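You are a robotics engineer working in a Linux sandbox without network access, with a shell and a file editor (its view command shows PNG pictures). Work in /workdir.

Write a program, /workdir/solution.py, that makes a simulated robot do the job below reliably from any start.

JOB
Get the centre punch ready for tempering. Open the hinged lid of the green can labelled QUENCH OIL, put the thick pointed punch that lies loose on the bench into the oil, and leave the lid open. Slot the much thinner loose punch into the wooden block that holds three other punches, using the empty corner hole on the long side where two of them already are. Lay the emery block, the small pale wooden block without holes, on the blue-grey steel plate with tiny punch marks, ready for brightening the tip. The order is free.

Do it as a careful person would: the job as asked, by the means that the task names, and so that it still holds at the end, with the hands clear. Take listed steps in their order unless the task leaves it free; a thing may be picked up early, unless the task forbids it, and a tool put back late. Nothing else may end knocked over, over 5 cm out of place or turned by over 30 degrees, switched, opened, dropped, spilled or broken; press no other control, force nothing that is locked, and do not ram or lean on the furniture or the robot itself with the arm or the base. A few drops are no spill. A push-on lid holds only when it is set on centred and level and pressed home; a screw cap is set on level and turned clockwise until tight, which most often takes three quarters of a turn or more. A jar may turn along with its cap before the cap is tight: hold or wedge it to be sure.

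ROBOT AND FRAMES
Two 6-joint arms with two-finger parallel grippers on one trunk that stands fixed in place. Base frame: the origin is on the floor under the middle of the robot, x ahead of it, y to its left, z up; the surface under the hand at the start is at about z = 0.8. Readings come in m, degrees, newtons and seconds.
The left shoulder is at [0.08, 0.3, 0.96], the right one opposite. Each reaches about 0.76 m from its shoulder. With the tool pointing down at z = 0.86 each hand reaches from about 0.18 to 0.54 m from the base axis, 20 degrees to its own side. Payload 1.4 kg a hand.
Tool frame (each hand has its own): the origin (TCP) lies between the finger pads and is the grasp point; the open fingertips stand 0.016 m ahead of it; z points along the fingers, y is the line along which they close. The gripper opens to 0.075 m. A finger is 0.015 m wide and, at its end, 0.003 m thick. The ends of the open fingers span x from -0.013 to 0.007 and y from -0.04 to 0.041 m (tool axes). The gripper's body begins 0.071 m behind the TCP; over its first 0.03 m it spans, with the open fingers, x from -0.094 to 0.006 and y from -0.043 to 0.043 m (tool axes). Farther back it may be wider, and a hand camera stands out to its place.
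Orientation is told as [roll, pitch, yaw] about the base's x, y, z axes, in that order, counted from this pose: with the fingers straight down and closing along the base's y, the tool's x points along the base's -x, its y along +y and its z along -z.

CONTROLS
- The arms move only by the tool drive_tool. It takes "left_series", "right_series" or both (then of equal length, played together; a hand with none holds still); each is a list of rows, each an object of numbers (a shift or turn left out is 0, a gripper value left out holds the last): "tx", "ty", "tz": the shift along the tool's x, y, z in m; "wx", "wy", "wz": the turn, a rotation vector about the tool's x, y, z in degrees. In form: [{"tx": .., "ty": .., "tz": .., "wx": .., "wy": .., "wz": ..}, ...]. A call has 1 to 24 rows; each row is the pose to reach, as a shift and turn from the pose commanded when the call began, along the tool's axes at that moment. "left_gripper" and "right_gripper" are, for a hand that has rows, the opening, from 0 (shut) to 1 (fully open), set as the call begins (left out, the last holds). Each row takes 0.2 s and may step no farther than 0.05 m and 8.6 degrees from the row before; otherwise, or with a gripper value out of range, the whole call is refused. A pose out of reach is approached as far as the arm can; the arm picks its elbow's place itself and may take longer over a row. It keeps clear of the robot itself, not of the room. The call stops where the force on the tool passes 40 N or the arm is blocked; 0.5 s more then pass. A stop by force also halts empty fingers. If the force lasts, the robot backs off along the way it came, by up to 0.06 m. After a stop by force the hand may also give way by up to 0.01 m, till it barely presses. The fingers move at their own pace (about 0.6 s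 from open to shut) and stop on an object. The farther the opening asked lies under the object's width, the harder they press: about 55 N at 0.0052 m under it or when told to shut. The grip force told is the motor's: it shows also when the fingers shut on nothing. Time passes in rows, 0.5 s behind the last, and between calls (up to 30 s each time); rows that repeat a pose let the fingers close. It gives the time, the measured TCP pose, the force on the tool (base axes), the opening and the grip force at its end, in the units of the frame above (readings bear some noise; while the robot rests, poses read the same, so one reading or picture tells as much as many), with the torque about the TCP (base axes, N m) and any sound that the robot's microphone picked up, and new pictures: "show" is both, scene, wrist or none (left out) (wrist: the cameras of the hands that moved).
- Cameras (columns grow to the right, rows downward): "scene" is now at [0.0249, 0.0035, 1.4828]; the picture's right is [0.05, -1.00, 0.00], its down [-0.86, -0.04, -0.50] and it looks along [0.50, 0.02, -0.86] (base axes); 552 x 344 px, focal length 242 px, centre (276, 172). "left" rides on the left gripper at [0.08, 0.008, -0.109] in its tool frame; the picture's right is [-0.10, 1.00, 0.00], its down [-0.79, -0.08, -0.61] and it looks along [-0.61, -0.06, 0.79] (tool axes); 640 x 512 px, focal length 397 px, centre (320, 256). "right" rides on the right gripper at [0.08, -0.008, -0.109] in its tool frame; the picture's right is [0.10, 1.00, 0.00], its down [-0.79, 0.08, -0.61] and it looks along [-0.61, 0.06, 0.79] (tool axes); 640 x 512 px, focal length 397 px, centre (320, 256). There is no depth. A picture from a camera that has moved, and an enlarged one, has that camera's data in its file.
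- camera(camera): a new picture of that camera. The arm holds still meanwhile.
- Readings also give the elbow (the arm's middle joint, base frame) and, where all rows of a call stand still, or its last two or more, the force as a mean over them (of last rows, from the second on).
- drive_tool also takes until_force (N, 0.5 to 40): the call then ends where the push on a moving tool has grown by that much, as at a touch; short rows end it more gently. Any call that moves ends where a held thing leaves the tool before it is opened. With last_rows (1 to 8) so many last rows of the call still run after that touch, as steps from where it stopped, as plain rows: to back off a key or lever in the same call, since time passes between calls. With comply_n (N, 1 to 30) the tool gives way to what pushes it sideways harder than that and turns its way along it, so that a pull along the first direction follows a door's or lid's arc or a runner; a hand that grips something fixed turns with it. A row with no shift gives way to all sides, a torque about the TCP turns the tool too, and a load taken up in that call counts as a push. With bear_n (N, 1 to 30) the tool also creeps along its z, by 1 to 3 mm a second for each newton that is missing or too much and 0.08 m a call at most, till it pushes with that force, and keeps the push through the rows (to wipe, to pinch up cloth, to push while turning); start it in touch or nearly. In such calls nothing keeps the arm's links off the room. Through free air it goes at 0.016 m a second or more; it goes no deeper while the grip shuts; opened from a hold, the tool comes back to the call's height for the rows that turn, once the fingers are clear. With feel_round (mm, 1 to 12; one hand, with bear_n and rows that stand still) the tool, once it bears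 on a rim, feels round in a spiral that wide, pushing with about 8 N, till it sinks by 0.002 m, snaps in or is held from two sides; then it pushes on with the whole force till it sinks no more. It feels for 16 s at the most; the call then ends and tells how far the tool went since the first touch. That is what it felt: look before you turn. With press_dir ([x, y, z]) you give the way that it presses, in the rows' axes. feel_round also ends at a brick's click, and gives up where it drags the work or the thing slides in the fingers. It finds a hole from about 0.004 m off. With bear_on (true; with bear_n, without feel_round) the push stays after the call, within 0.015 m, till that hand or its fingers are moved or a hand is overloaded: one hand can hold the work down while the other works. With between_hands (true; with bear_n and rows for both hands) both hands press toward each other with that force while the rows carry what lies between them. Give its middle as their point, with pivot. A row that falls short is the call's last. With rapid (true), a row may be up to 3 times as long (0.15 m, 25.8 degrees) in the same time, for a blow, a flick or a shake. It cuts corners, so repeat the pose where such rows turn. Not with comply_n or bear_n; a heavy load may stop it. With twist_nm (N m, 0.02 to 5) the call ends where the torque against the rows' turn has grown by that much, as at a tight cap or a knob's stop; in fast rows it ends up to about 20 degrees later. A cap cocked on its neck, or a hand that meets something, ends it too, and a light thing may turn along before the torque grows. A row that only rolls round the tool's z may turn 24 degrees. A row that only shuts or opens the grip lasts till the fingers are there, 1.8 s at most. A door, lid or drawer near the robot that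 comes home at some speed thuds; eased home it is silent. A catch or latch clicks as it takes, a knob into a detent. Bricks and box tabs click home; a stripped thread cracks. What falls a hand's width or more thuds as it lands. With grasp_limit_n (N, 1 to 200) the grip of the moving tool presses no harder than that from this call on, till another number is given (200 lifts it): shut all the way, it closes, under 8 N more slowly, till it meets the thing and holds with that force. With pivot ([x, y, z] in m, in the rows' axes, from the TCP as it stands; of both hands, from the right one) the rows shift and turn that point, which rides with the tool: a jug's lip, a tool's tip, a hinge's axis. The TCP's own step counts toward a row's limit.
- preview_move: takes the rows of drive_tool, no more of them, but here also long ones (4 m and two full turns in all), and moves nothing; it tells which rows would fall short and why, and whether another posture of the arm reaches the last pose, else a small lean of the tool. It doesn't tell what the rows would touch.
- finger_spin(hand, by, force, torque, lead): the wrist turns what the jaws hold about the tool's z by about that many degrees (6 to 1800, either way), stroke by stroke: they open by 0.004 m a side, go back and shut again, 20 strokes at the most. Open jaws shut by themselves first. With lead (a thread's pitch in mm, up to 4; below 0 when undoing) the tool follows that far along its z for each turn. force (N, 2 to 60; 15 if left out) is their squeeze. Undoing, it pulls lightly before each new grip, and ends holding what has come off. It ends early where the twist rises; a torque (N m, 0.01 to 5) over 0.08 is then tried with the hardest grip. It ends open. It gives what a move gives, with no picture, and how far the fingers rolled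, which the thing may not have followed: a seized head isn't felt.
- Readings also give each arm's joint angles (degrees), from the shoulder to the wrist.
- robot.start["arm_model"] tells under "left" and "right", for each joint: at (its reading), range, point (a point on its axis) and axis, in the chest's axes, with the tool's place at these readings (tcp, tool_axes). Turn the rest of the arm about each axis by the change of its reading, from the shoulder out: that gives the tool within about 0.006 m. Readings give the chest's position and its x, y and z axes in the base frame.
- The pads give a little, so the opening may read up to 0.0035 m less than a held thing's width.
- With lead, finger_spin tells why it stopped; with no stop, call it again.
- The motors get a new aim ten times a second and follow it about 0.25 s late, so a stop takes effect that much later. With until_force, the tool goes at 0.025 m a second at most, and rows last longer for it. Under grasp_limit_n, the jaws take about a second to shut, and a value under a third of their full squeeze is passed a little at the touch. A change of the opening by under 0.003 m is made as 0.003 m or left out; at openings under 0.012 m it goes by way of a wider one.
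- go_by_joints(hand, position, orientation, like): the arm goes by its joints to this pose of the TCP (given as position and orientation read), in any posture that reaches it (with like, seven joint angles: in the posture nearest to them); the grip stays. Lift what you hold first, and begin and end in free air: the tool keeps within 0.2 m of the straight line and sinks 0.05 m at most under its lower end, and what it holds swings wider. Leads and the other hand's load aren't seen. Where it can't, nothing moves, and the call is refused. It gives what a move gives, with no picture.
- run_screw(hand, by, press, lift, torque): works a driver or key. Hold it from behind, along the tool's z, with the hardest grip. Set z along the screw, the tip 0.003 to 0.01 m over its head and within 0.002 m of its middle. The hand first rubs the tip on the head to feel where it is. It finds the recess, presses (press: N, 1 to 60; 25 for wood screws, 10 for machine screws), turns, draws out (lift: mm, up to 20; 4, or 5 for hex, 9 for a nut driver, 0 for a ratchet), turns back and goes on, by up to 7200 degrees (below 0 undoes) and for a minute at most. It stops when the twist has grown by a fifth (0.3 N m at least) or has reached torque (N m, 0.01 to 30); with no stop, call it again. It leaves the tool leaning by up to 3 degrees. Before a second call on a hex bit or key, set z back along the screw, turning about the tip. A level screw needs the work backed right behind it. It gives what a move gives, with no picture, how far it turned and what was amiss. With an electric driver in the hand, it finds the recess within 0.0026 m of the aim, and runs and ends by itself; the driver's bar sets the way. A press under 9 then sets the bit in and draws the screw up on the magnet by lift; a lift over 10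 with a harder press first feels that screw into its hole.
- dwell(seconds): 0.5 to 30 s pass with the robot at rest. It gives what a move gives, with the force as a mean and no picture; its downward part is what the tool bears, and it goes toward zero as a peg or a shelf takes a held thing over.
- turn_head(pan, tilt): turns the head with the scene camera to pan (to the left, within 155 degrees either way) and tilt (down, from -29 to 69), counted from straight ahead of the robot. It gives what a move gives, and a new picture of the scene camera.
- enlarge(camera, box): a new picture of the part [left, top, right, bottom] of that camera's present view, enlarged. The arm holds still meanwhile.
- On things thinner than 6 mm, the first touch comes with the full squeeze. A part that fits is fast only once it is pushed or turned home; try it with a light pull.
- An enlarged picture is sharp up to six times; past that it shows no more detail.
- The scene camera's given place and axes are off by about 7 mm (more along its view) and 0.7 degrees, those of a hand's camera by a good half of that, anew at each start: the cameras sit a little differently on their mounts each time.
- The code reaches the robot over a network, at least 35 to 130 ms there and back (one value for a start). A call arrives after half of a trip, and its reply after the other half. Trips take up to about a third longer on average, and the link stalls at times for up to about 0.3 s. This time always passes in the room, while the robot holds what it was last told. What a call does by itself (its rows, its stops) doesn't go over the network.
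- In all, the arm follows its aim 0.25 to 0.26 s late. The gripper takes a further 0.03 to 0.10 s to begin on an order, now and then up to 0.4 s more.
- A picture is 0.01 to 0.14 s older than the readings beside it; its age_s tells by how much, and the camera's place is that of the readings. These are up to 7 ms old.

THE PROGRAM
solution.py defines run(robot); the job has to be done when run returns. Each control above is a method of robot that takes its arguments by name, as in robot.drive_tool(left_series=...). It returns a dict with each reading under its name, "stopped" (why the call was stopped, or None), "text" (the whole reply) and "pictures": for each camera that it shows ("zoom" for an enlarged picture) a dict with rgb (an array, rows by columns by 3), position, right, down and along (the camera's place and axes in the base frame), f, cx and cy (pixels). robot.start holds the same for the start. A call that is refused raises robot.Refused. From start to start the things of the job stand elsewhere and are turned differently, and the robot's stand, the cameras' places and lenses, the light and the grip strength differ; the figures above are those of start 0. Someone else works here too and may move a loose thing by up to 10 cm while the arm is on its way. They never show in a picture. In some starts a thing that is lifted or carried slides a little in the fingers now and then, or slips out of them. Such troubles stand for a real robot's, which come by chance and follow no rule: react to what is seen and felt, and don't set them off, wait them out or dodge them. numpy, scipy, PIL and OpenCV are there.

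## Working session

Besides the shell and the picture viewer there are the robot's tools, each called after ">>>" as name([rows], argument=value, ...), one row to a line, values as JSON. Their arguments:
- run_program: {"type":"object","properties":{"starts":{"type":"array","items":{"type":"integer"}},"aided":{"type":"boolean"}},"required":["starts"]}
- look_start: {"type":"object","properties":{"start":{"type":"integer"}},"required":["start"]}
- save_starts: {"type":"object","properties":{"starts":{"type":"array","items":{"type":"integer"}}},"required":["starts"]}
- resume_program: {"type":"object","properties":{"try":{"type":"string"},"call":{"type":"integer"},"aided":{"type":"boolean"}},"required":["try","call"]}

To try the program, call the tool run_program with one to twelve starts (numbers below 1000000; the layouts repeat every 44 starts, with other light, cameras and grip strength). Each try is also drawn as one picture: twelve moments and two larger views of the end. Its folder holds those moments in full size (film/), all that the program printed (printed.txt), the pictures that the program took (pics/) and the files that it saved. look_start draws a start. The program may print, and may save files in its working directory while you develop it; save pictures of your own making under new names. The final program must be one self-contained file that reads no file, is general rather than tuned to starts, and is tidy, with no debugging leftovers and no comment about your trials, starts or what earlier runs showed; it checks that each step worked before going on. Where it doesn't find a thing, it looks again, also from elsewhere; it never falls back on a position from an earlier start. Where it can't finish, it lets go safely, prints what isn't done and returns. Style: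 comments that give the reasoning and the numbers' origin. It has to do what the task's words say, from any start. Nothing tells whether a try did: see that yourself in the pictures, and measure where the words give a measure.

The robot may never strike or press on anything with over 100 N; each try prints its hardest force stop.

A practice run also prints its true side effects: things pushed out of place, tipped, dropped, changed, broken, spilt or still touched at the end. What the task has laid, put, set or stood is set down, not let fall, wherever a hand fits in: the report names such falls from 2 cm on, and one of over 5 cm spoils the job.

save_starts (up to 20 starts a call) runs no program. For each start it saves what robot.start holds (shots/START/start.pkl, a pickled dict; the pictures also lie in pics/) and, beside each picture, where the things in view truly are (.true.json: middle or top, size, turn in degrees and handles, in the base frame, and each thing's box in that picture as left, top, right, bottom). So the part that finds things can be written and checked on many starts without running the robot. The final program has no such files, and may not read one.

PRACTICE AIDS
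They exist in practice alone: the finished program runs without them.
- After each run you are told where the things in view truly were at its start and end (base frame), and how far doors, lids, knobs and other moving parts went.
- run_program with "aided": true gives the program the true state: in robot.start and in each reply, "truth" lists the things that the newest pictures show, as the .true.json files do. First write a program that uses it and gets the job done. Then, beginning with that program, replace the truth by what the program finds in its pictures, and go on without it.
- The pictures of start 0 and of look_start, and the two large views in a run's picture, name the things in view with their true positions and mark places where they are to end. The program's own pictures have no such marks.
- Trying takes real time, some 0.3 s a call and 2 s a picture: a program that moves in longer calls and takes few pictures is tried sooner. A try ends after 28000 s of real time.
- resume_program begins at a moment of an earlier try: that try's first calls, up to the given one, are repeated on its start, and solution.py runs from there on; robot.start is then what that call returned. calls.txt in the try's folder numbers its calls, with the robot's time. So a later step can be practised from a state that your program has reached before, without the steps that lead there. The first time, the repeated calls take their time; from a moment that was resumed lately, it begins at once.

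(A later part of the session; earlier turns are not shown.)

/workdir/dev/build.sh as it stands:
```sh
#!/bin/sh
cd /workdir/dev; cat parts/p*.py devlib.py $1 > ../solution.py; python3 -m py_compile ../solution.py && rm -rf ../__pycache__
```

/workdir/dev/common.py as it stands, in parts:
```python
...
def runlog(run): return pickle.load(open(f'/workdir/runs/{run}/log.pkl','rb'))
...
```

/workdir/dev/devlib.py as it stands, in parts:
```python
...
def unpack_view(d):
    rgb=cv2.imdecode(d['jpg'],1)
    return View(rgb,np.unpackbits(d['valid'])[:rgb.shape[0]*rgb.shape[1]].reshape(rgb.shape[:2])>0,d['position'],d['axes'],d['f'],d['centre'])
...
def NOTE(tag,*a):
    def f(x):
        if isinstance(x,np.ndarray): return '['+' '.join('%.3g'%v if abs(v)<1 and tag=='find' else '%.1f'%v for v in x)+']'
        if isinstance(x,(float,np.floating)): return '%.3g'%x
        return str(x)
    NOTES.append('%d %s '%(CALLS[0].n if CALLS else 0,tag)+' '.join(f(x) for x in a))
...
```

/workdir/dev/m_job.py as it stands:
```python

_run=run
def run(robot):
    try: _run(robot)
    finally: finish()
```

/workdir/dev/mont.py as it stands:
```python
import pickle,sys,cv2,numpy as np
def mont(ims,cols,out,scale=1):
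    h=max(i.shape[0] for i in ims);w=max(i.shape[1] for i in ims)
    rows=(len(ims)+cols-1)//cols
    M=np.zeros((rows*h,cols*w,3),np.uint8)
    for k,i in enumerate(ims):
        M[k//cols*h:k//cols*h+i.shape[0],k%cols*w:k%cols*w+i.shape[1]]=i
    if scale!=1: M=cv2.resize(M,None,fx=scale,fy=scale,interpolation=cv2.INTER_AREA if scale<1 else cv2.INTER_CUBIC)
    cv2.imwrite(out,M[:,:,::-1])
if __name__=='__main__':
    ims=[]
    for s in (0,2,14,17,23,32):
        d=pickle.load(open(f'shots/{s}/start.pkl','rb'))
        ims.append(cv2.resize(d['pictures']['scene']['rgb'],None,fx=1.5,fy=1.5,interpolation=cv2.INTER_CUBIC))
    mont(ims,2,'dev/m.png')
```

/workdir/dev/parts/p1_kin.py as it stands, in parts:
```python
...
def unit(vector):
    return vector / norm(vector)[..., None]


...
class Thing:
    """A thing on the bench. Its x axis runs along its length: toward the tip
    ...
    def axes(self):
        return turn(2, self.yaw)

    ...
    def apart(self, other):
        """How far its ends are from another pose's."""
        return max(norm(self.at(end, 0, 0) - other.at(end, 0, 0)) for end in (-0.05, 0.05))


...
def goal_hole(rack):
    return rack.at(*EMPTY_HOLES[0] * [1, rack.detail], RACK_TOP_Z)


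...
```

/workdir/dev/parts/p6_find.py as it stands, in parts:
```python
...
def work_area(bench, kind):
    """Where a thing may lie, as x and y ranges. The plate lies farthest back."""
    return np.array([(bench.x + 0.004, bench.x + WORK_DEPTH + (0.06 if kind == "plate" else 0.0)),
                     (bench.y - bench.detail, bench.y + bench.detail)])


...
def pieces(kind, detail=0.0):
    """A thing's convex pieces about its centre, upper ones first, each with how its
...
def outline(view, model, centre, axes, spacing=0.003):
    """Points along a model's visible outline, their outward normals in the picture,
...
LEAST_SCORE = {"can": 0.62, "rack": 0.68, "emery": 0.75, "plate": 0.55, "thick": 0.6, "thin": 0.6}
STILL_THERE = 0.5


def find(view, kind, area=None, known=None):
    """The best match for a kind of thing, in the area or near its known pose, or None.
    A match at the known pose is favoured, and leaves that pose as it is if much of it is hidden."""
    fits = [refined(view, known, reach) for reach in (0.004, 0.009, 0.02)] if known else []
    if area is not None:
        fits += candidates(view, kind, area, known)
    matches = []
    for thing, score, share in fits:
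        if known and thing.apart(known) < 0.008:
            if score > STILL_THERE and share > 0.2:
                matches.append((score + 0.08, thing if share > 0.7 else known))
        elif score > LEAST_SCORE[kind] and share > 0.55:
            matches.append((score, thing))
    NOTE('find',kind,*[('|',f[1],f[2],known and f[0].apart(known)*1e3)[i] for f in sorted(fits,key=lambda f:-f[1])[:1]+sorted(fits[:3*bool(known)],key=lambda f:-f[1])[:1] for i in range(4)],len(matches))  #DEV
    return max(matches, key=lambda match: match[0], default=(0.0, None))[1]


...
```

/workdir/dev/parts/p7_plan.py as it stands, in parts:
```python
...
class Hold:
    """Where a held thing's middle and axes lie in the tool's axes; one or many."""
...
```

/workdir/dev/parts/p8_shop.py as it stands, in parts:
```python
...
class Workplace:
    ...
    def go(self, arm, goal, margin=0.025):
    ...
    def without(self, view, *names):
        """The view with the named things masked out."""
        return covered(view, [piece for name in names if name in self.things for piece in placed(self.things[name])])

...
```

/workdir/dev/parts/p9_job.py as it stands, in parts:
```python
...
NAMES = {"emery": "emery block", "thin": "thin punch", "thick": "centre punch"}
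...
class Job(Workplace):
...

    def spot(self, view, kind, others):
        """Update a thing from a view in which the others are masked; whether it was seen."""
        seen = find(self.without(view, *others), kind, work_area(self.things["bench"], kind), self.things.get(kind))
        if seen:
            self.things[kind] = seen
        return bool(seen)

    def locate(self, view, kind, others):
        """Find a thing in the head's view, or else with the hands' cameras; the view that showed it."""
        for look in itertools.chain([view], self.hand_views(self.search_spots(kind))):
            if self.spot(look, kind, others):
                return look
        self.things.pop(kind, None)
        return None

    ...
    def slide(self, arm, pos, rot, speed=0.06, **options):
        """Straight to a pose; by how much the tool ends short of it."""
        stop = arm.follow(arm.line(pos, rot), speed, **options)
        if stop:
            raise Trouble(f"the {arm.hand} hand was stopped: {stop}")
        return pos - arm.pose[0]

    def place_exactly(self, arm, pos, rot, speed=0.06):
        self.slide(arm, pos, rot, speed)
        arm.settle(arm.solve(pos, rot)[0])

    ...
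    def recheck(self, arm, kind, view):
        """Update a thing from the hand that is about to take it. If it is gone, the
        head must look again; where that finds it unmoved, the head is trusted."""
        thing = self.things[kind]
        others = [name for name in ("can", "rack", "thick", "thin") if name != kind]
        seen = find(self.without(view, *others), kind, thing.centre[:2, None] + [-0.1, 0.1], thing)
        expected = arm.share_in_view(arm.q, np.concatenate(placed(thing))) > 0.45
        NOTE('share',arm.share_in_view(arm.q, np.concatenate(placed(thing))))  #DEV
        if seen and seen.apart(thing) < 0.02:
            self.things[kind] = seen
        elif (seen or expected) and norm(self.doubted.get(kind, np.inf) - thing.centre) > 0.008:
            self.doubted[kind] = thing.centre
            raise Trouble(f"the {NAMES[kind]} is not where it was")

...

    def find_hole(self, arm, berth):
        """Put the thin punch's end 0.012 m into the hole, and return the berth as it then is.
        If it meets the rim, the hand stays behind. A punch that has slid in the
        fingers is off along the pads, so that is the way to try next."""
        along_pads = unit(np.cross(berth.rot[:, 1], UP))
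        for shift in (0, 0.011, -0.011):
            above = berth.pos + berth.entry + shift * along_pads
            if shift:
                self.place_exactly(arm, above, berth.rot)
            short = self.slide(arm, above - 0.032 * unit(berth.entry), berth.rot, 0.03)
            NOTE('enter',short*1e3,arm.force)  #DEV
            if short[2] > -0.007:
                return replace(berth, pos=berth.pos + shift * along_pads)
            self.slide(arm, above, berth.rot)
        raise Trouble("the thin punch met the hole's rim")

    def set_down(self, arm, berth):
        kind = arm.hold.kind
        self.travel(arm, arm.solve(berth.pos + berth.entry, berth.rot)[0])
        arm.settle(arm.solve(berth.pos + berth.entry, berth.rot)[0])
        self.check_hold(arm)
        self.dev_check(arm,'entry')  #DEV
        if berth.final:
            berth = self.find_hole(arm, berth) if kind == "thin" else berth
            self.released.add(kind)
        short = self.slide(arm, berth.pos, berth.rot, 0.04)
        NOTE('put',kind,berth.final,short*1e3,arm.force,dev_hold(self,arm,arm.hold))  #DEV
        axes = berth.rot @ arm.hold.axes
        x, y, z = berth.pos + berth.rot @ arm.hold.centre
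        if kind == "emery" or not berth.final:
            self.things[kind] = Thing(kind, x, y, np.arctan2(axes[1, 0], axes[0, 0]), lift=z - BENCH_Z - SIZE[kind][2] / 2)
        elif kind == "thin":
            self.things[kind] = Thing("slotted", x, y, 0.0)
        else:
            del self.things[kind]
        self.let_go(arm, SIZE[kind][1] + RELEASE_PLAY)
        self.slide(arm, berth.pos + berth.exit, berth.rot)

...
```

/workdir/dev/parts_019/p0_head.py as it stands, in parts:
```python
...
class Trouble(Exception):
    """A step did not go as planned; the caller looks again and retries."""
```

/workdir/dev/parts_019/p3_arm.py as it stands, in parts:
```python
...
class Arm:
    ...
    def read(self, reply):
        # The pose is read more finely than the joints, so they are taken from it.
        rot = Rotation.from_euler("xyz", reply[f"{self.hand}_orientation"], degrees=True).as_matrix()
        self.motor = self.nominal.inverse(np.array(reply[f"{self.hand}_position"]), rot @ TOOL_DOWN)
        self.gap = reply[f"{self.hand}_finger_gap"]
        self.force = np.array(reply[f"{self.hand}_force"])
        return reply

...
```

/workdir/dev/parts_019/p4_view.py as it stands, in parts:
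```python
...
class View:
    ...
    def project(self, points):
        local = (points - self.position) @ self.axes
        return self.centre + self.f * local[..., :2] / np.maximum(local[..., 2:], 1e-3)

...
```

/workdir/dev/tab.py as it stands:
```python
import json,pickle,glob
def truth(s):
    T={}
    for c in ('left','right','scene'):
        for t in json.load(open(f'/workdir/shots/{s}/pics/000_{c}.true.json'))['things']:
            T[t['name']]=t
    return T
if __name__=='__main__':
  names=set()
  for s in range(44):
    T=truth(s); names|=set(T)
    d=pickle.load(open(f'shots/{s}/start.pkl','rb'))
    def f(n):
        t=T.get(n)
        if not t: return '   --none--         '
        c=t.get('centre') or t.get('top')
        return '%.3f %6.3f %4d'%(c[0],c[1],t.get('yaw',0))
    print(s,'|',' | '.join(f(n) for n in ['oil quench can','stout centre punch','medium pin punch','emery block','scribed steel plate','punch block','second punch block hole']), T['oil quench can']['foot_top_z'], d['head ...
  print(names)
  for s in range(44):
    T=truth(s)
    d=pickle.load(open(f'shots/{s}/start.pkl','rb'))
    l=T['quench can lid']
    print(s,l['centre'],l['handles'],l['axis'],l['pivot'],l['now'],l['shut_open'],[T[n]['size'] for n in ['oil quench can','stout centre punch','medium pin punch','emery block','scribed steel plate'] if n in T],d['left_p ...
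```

```bash
cd /workdir/dev; for s in 17 20 21 23; do echo == $s; grep "thin" /workdir/runs/020_start$s/notes.txt | grep "plan\|put\|hold" | cut -c1-200;  grep "hold entry 0.01\| enter " /workdir/runs/020_start$s/notes.txt; done; cat > t43.py <<'E'
from common import *
import sys
for run in sys.argv[1:]:
    o=[]
    for e in runlog(run):
        T=e[2] if e[0] in('overview','chart') else None
        if T: o.append('/'.join('%.0f'%T[n+' flat-nosed punch']['yaw'] if n+' flat-nosed punch' in T else '-' for n in ('medium','long','short'))); last=T
    print(run,' '.join(o),{k:v for k,v in last['medium pin punch'].items() if k in('tilt','centre')})
E
python3 t43.py $(cd ../runs; ls -d 020*)
```

```text
== 17
120 plan thin left 0.342 True
143 put thin True [-0.4 -0.0 -2.2] [-3.1 -1.9 2.1] true err [-1. -2. -2.] yaw/tilt 167.0 93 (model elev 89)
140 hold entry 0.0129 true err [-1. -1. -2.] yaw/tilt 161.0 93 (model elev 90)
141 enter [-0.9 -1.8 -1.1] [0.4 -0.7 0.3]
206 hold entry 0.0186 true err [ 6.  6. -8.] yaw/tilt -126.0 81 (model elev -66)
== 20
116 plan thin left 2.3 True
134 put thin True [0.8 1.2 -0.0] [-0.2 -0.3 1.0] true err [-0.  0.  3.] yaw/tilt -145.0 95 (model elev 90)
131 hold entry 0.013 true err [-1.  1.  3.] yaw/tilt -138.0 94 (model elev 90)
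132 enter [-0.7 1.2 -0.0] [0.0 -1.0 0.6]
== 21
141 plan thin left 0.99 True
158 put thin True [1.9 -0.5 0.5] [-1.1 -0.1 0.9] true err [-3.  0.  2.] yaw/tilt -119.0 93 (model elev 90)
155 hold entry 0.0129 true err [-2.  0.  2.] yaw/tilt -119.0 93 (model elev 90)
156 enter [0.0 0.6 -1.0] [1.2 -0.1 0.8]
== 23
143 plan thin left 0.27 True
160 put thin True [-0.1 0.5 -0.9] [0.5 -0.7 0.9] true err [1. 2. 4.] yaw/tilt -127.0 94 (model elev 90)
157 hold entry 0.013 true err [1. 1. 4.] yaw/tilt -128.0 94 (model elev 90)
158 enter [0.0 0.9 -0.6] [-2.5 3.5 0.8]
020_start12 -7/-17/-18 -7/-17/-18 -7/-17/-18 -30/-28/-29 -30/-28/-29 -30/-28/-29 {'centre': [0.536, 0.187, 0.872], 'tilt': 90}
020_start13 -7/-17/-18 -7/-17/-18 -7/-17/-18 -66/-39/-52 -66/-39/-52 -66/-39/-52 {'centre': [0.489, 0.189, 0.872], 'tilt': 90}
020_start14 -7/-17/-18 -7/-17/-18 -7/-17/-18 -7/-17/-18 -7/-17/-18 -37/-36/-29 -37/-36/-29 -37/-36/-29 -37/-36/-29 {'centre': [0.49, 0.539, 0.872], 'tilt': 90}
020_start15 -7/-17/-18 -7/-17/-18 -7/-17/-18 -7/-17/-18 -7/-46/-57 -7/-46/-57 -62/-46/-57 {'centre': [0.536, 0.187, 0.872], 'tilt': 90}
020_start17 -7/-17/- -7/-17/-18 -7/-17/-18 -36/-23/-19 -36/-23/-19 -36/-23/-19 {'centre': [0.428, 0.387, 0.871], 'tilt': 102}
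020_start19 -7/-17/-18 -7/-17/-18 -7/-17/-18 -7/-54/-40 -14/-54/-40 -14/-54/-40 {'centre': [0.487, 0.239, 0.872], 'tilt': 90}
020_start2 -7/-17/-18 -7/-17/-18 -7/-17/-18 -7/-17/-18 -7/-17/-18 -7/-25/-44 -34/-25/-44 -34/-25/-44 {'centre': [0.528, 0.235, 0.869], 'tilt': 110}
020_start20 -7/-17/-18 -7/-17/-18 -7/-17/-18 -40/-14/-26 -40/-14/-26 -40/-14/-26 {'centre': [0.429, 0.18, 0.867], 'tilt': 117}
020_start21 -7/-17/-18 -7/-17/-18 -7/-17/-18 -7/-17/-18 -29/-44/-27 -29/-44/-27 -29/-44/-27 {'centre': [0.436, 0.293, 0.872], 'tilt': 90}
020_start22 -7/-17/-18 -7/-17/-18 -7/-17/-18 -7/-17/-18 -30/-20/-60 -30/-20/-60 -30/-20/-60 {'centre': [0.49, 0.239, 0.872], 'tilt': 90}
020_start23 -7/-17/-18 -7/-17/-18 -7/-17/-18 -7/-17/-18 -43/-33/-35 -43/-33/-35 -43/-33/-35 {'centre': [0.479, 0.28, 0.867], 'tilt': 117}
020_start31 -7/-17/-18 -7/-17/-18 -7/-17/-18 -41/-55/-31 -41/-55/-31 -41/-55/-31 {'centre': [0.537, 0.239, 0.872], 'tilt': 90}
```

```bash
cd /workdir/runs; for r in 017* 018* 019* 020*; do echo "$r $(grep 'hold [a-z]* 0.01[23]\|put thin' $r/notes.txt | sed 's/.*true err//; s/yaw.tilt//; s/model elev //; s/\. / /g; s/\.\]/]/; s/  */ /g; s/\[ /[/' | tr '\n' '|')"; done; cd ../dev; python3 t43.py $(cd ../runs; ls -d 018* 019*) | sed 's/ -7.*{/ /'
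```

```text
017_start16  [-2 -2 4] 40.0 89 (89)|
017_start17  [-3 1 -3] -99.0 89 (90)|
017_start2 
017_start39  [-1 -2 2] -99.0 1 (0)| [-3 -1 -0] -66.0 90 (90)|
018_start1  [-5 -1 1] 139.0 90 (90)|
018_start14  [-1 -1 -3] 167.0 93 (90)|
018_start18  [1 -4 -1] -80.0 0 (-0)| [-3 -0 1] -90.0 90 (90)|
018_start26  [-2 -1 11] -86.0 89 (90)|
018_start3  [-0 3 -2] -90.0 90 (89)|
018_start32  [0 -3 -4] -1.0 83 (83)|
018_start4  [7 3 -1] -101.0 0 (-0)| [8 2 1] -101.0 1 (0)| [-1 1 -1] -119.0 90 (90)|
018_start5  [-1 2 2] -98.0 91 (90)|
019_start10  [0 -4 1] 161.0 0 (-0)| [-1 -3 -1] 161.0 1 (0)| [-5 1 1] -144.0 91 (90)| [-3 0 0] -123.0 90 (90)|
019_start11  [-0 1 -0] 179.0 0 (-0)| [-1 -0 -1] 178.0 1 (0)| [-0 -1 -1] -121.0 90 (90)| [-0 0 -1] 180.0 90 (89)|
019_start24  [-1 1 -0] 95.0 0 (0)| [-1 1 -1] 95.0 0 (-0)| [-1 1 0] 42.0 90 (90)| [-2 1 -1] -14.0 90 (90)|
019_start29  [-1 1 -1] 69.0 0 (-0)| [1 1 -2] 69.0 1 (0)| [-1 2 3] -41.0 90 (90)| [-1 1 3] 146.0 90 (89)|
019_start6  [-1 -2 1] -120.0 0 (0)| [-1 -1 -1] -120.0 0 (0)| [-1 -1 1] -53.0 90 (90)| [-4 2 1] -63.0 90 (90)|
019_start7  [-2 3 3] -115.0 0 (0)| [-3 4 2] -116.0 5 (1)| [1 -0 1] -124.0 93 (90)| [1 -0 1] -128.0 93 (90)|
019_start8  [1 -4 1] 103.0 0 (0)| [1 -4 2] 103.0 0 (0)| [-3 -2 -1] 90.0 89 (89)| [-2 -2 -2] 115.0 89 (89)|
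019_start9  [-2 1 -2] 93.0 0 (-0)| [-1 1 -3] 93.0 1 (0)| [0 0 0] 93.0 90 (89)| [-1 1 0] 122.0 90 (89)|
020_start12  [-1 -2 -1] 27.0 89 (90)| [-1 -1 -2] 39.0 90 (90)|
020_start13  [1 -1 0] 131.0 90 (90)| [0 0 1] 140.0 90 (90)|
020_start14  [-1 -3 -2] -142.0 93 (90)| [-2 -3 -3] -146.0 93 (90)|
020_start15  [0 -2 1] 80.0 1 (-0)| [-1 -1 1] 80.0 1 (-0)| [-2 -2 3] 93.0 90 (90)| [-2 -1 2] 81.0 90 (90)|
020_start17  [-1 -1 -2] 161.0 93 (90)| [-1 -2 -2] 167.0 93 (89)|
020_start19  [-1 0 1] -16.0 90 (90)| [-1 0 -0] -81.0 90 (90)|
020_start2  [1 -3 -2] -120.0 1 (0)| [3 -2 -3] -119.0 0 (0)| [-0 -4 -2] -167.0 94 (90)| [-1 -2 -2] -169.0 94 (90)|
020_start20  [-1 1 3] -138.0 94 (90)| [-0 0 3] -145.0 95 (90)|
020_start21  [-2 0 2] -119.0 93 (90)| [-3 0 2] -119.0 93 (90)|
020_start22  [-2 -3 -7] -60.0 90 (90)| [-2 -1 -6] 178.0 91 (88)|
020_start23  [1 1 4] -128.0 94 (90)| [1 2 4] -127.0 94 (90)|
020_start31  [-1 1 1] 39.0 90 (90)| [-1 -2 1] 18.0 90 (90)|
018_start1 'centre': [0.486, 0.242, 0.872], 'tilt': 90}
018_start14 'centre': [0.489, 0.539, 0.872], 'tilt': 90}
018_start18 'centre': [0.485, 0.239, 0.872], 'tilt': 90}
018_start26 'centre': [0.536, 0.29, 0.872], 'tilt': 90}
018_start3 'centre': [0.437, 0.237, 0.872], 'tilt': 90}
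018_start32 'centre': [0.497, 0.438, 0.872], 'tilt': 81}
018_start4 'centre': [0.437, 0.237, 0.872], 'tilt': 90}
018_start5 'centre': [0.436, 0.289, 0.872], 'tilt': 90}
019_start10 'centre': [0.537, 0.192, 0.872], 'tilt': 90}
019_start11 'centre': [0.488, 0.188, 0.872], 'tilt': 90}
019_start24 'centre': [0.435, 0.29, 0.872], 'tilt': 90}
019_start29 'centre': [0.437, 0.239, 0.872], 'tilt': 90}
019_start6 'centre': [0.535, 0.091, 0.872], 'tilt': 90}
019_start7 'centre': [0.54, 0.239, 0.872], 'tilt': 90}
019_start8 'centre': [0.436, 0.286, 0.872], 'tilt': 90}
019_start9 'centre': [0.438, 0.238, 0.872], 'tilt': 90}
```

```bash
cd /workdir/dev; cat > t44.py <<'E'
from common import *
rows=[]
for run in ['019_start7','019_start9','019_start10','019_start24']:
    ims=[]
    for e in runlog(run):
        if e[0]=='hold' and e[5]=='thin':
            v=unpack_view(e[2]); pos,rot=e[4]; im=v.rgb.copy()
            h=Hold('thin',e[6],e[7])
            P,N,D=outline(v,pieces('thin'),pos+rot@h.centre,rot@h.axes)
            for p in np.round(v.project(P)).astype(int):
                if 0<=p[0]<640 and 0<=p[1]<512: im[p[1],p[0]]=(255,0,0)
            ims.append(im[:420,220:420]); 
    print(run,h.centre,h.axes[:,0])
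    rows.append(np.hstack(ims[:3]))
cv2.imwrite('m.png',np.vstack([np.hstack(rows[:2]),np.hstack(rows[2:])])[:,:,::-1])
E
python3 t44.py
```

```text
019_start7 [-0.015  0.     0.019] [ 0.94  -0.    -0.342]
019_start9 [-0.01   0.     0.018] [ 0.906 -0.    -0.423]
019_start10 [ 0.007 -0.     0.016] [-0.94   0.    -0.342]
019_start24 [ 0.007 -0.     0.016] [-0.94   0.    -0.342]
```

View /workdir/dev/m.png

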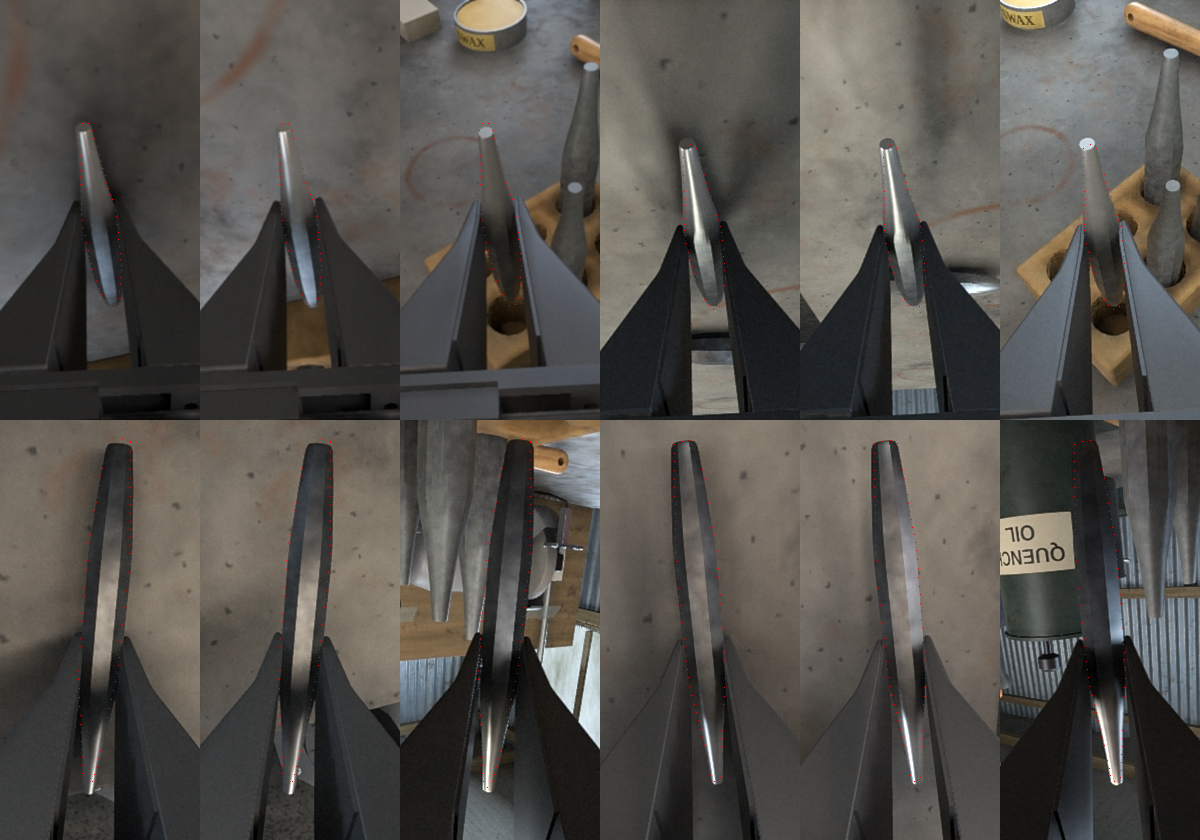

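```bash
cd /workdir; python3 - <<'E'
import json,glob
d=json.load(open(glob.glob('shots/0/pics/*scene.true.json')[0]))
d=d if isinstance(d,list) else d.get('things',d)
for t in d:
    if any(k in t['name'] for k in ('hole','pin punch','medium flat','punch block','scribed')): print(t)
E
ls runs/020_start20/film; python3 -c "
import cv2,glob
f=sorted(glob.glob('/workdir/runs/020_start20/pics/*zoom.png'))[-14:]
print(len(f))"; cd dev; cat > t45.py <<'E'
from common import *
ims=[]
for run in ['020_start20','020_start23','020_start2','020_start17','020_start21']:
    e=[e for e in runlog(run) if e[0]=='overview'][-1]; v=unpack_view(e[1]); r=Thing(**e[3]['rack'])
    c=np.round(v.project(goal_hole(r))).astype(int); ims.append(cv2.resize(v.rgb[c[1]-170:c[1]+90,c[0]-120:c[0]+80],None,fx=1.2,fy=1.2))
cv2.imwrite('m.png',np.hstack(ims)[:,:,::-1])
E
python3 t45.py
```

```text
{'name': 'medium pin punch', 'centre': [0.359, 0.298, 0.807], 'size': [0.12, 0.014, 0.014], 'yaw': 58.0, 'tilt': 0, 'foot_top_z': [0.8, 0.814], 'box': [173, 174, 202, 194]}
{'name': 'second punch block hole', 'top': [0.488, 0.289, 0.812], 'size': [0.028, 0.028], 'yaw': -90.0}
{'name': 'scribed steel plate', 'centre': [0.699, -0.146, 0.806], 'size': [0.1, 0.07, 0.012], 'yaw': 81.0, 'tilt': 0, 'foot_top_z': [0.8, 0.812], 'box': [309, 99, 338, 118]}
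{'name': 'medium flat-nosed punch', 'centre': [0.53, 0.289, 0.877], 'size': [0.13, 0.02, 0.02], 'yaw': -7.0, 'tilt': 90, 'foot_top_z': [0.812, 0.942]}
{'name': 'punch block', 'centre': [0.53, 0.31, 0.83], 'size': [0.09, 0.135, 0.06], 'yaw': -90.0, 'tilt': 0, 'foot_top_z': [0.8, 0.86], 'box': [172, 115, 212, 157]}
00_0s.png
01_21s.png
02_49s.png
03_76s.png
04_105s.png
05_139s.png
06_166s.png
07_201s.png
08_241s.png
09_282s.png
10_329s.png
11_380s.png
14
```

View /workdir/dev/m.png

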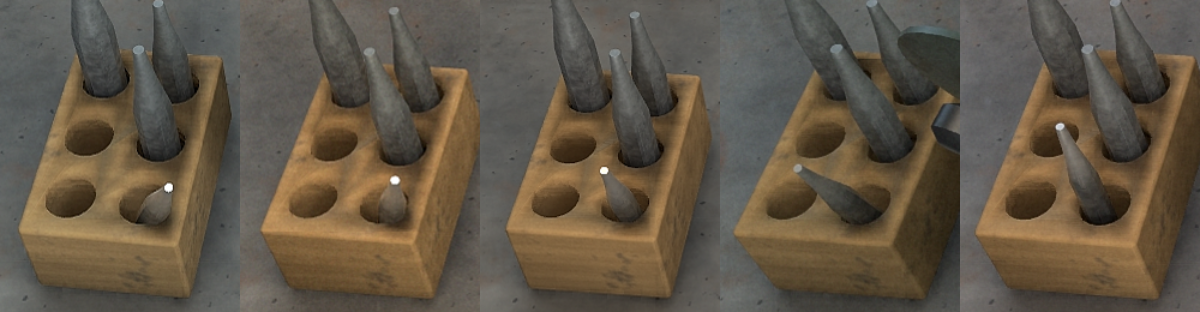

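```bash
cd /workdir/runs; for r in 020*; do echo "$r $(grep ' hole ' $r/notes.txt | awk '{printf "%s ",$3}')"; done; for s in 14 22; do grep -B3 TROUBLE 020_start$s/notes.txt | cut -c1-170; done; for r in 020*; do echo "$r $(grep -c ' sight ' $r/notes.txt) $(grep ' plan \|knob \| wall ' $r/notes.txt | awk '{printf "%s:%s:%s:%s ",$3,substr($4,1,1),$5,substr($6,1,1)}')"; done
```

```text
020_start12 0.283 0.275 0.271 
020_start13 0.248 0.257 0.27 
020_start14 0.297 0.285 0.29 0.257 
020_start15 0.254 0.243 0.255 
020_start17 0.326 0.377 0.359 
020_start19 0.315 0.302 0.305 
020_start2 0.267 0.272 0.269 
020_start20 0.485 0.477 0.484 
020_start21 0.376 0.361 0.352 
020_start22 0.288 0.288 0.291 
020_start23 0.405 0.421 0.391 
020_start31 0.276 0.273 0.268 
85 share 1
92 find emery | 0.827 0.87 5.27 | 0.827 0.87 5.27 4
92 share 1
92 TROUBLE the emery block lies otherwise than planned
--
146 find emery | 0.83 1 3.23 | 0.83 1 3.23 4
146 share 1
147 take emery left [2.1 -1.5 2.8] 0.072
150 TROUBLE the left arm was stopped on its way: stopped in row 5 (left hand): the held thing left the tool; the commanded pose is now the measured one
84 sight right 95 [0.3 -1.1 0.1]
84 find emery | 0.879 0.686 96.3 | 0.188 1 37.2 1
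84 share 1
84 TROUBLE the emery block is not where it was
020_start12 3 emery:r:1.01:T thin:l:0.121:T right:0:[0.8:1 thick:r:2.42:T 
020_start13 3 emery:r:2.35:T thin:l:0.228:T left:0:[-0.3:- thick:r:2.34:T 
020_start14 6 emery:r:9.99:F emery:r:10:F emery:l:3.06:T thin:l:0.121:T emery:l:3.06:T left:0:[-1.8:- thick:l:2.42:T 
020_start15 4 emery:r:1.07:T thin:l:3.39:F thin:l:0.144:T left:0:[0.1:1 thick:r:2.36:T 
020_start17 3 emery:l:2.93:T thin:l:0.342:T left:0:[0.1:- thick:l:3.11:T 
020_start19 3 emery:r:1.52:T thin:l:0.199:T left:0:[1.0:1 thick:l:2.44:T 
020_start2 5 emery:r:1.01:T emery:r:1.01:T thin:l:3.34:F thin:l:0.122:T 2.59:[:6.7:2 thick:l:4.13:T 
020_start20 3 emery:r:0.89:T thin:l:2.3:T left:0:[-0.2:- thick:l:4.64:T 
020_start21 4 emery:r:1.06:T emery:r:1.06:T thin:l:0.99:T left:0:[0.5:1 thick:l:3.68:T 
020_start22 4 emery:r:1.73:T emery:r:1.73:T thin:l:3.38:T right:0:[-0.2:0 thick:r:2.54:T 
020_start23 4 emery:l:2.59:T emery:l:2.51:T thin:l:0.27:T right:0:[1.1:- thick:r:4.42:T 
020_start31 3 emery:r:2.85:T thin:l:3.82:T 2.21:[:4.8:3 thick:l:4.58:T 
```

```bash
cd /workdir/dev; cat > ed.py <<'E'
def sub(path, old, new, n=1):
    path='/workdir/dev/parts/'+path; s=open(path).read(); assert s.count(old)==n, (path, old, s.count(old)); open(path,'w').write(s.replace(old,new))
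def cut(path, a, b, new):
    path='/workdir/dev/parts/'+path; s=open(path).read(); assert s.count(a)==1,(a,s.count(a)); i=s.index(a); j=s.index(b,i) if b else len(s); open(path,'w').write(s[:i]+new+s[j:])
E
python3 - <<'E'
from ed import *
P='p9_job.py'
cut(P,'    def spot(self, view','    def locate(self','''    def spot(self, view, kind, others):
        """Update a thing from a view in which the others are masked; whether it was seen.
        What a hand knows of a loose thing from close by is kept while the view agrees with it."""
        known = self.things.get(kind)
        seen = find(self.without(view, *others), kind, work_area(self.things["bench"], kind), known)
        if seen and not (kind in NAMES and known and seen.apart(known) < SAME_PLACE):
            self.things[kind] = seen
        return bool(seen)

''')
sub(P,'- thing.centre) > 0.008:','- thing.centre) > SAME_PLACE:')
cut(P,'    def find_hole(self','    def set_down','''    def find_hole(self, arm, berth):
        """Put the thin punch's end 0.012 m into the hole, and return the berth as it then is.
        If it meets the rim, the hand stays behind. A punch that has slid in the
        fingers is off along the pads, so that is the way to try next."""
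        forward = unit(berth.rot[:, 2] * [1, 1, 0])
        for shift in (0, -0.011, 0.011):
            above = berth.pos + berth.entry + shift * forward
            if shift:
                self.place_exactly(arm, above, berth.rot)
            short = self.slide(arm, above - 0.032 * unit(berth.entry), berth.rot, 0.03)
            NOTE('enter',short*1e3,arm.force)  #DEV
            if short[2] > -0.007:
                # If its heavy head has sagged in the fingers, it will tip toward the hand when let
                # go. Of the 0.007 m of play, 0.002 are left on that side, so that it can't tip far.
                return replace(berth, pos=berth.pos + (shift - 0.005) * forward)
            self.slide(arm, above, berth.rot)
        raise Trouble("the thin punch met the hole's rim")

''')
P='p6_find.py'
sub(P,'STILL_THERE = 0.5\n','STILL_THERE = 0.5\nSAME_PLACE = 0.008      # two views of an unmoved thing differ by less\n')
sub(P,'thing.apart(known) < 0.008','thing.apart(known) < SAME_PLACE')
E
./build.sh m_job.py
```

```text
(no output)
```

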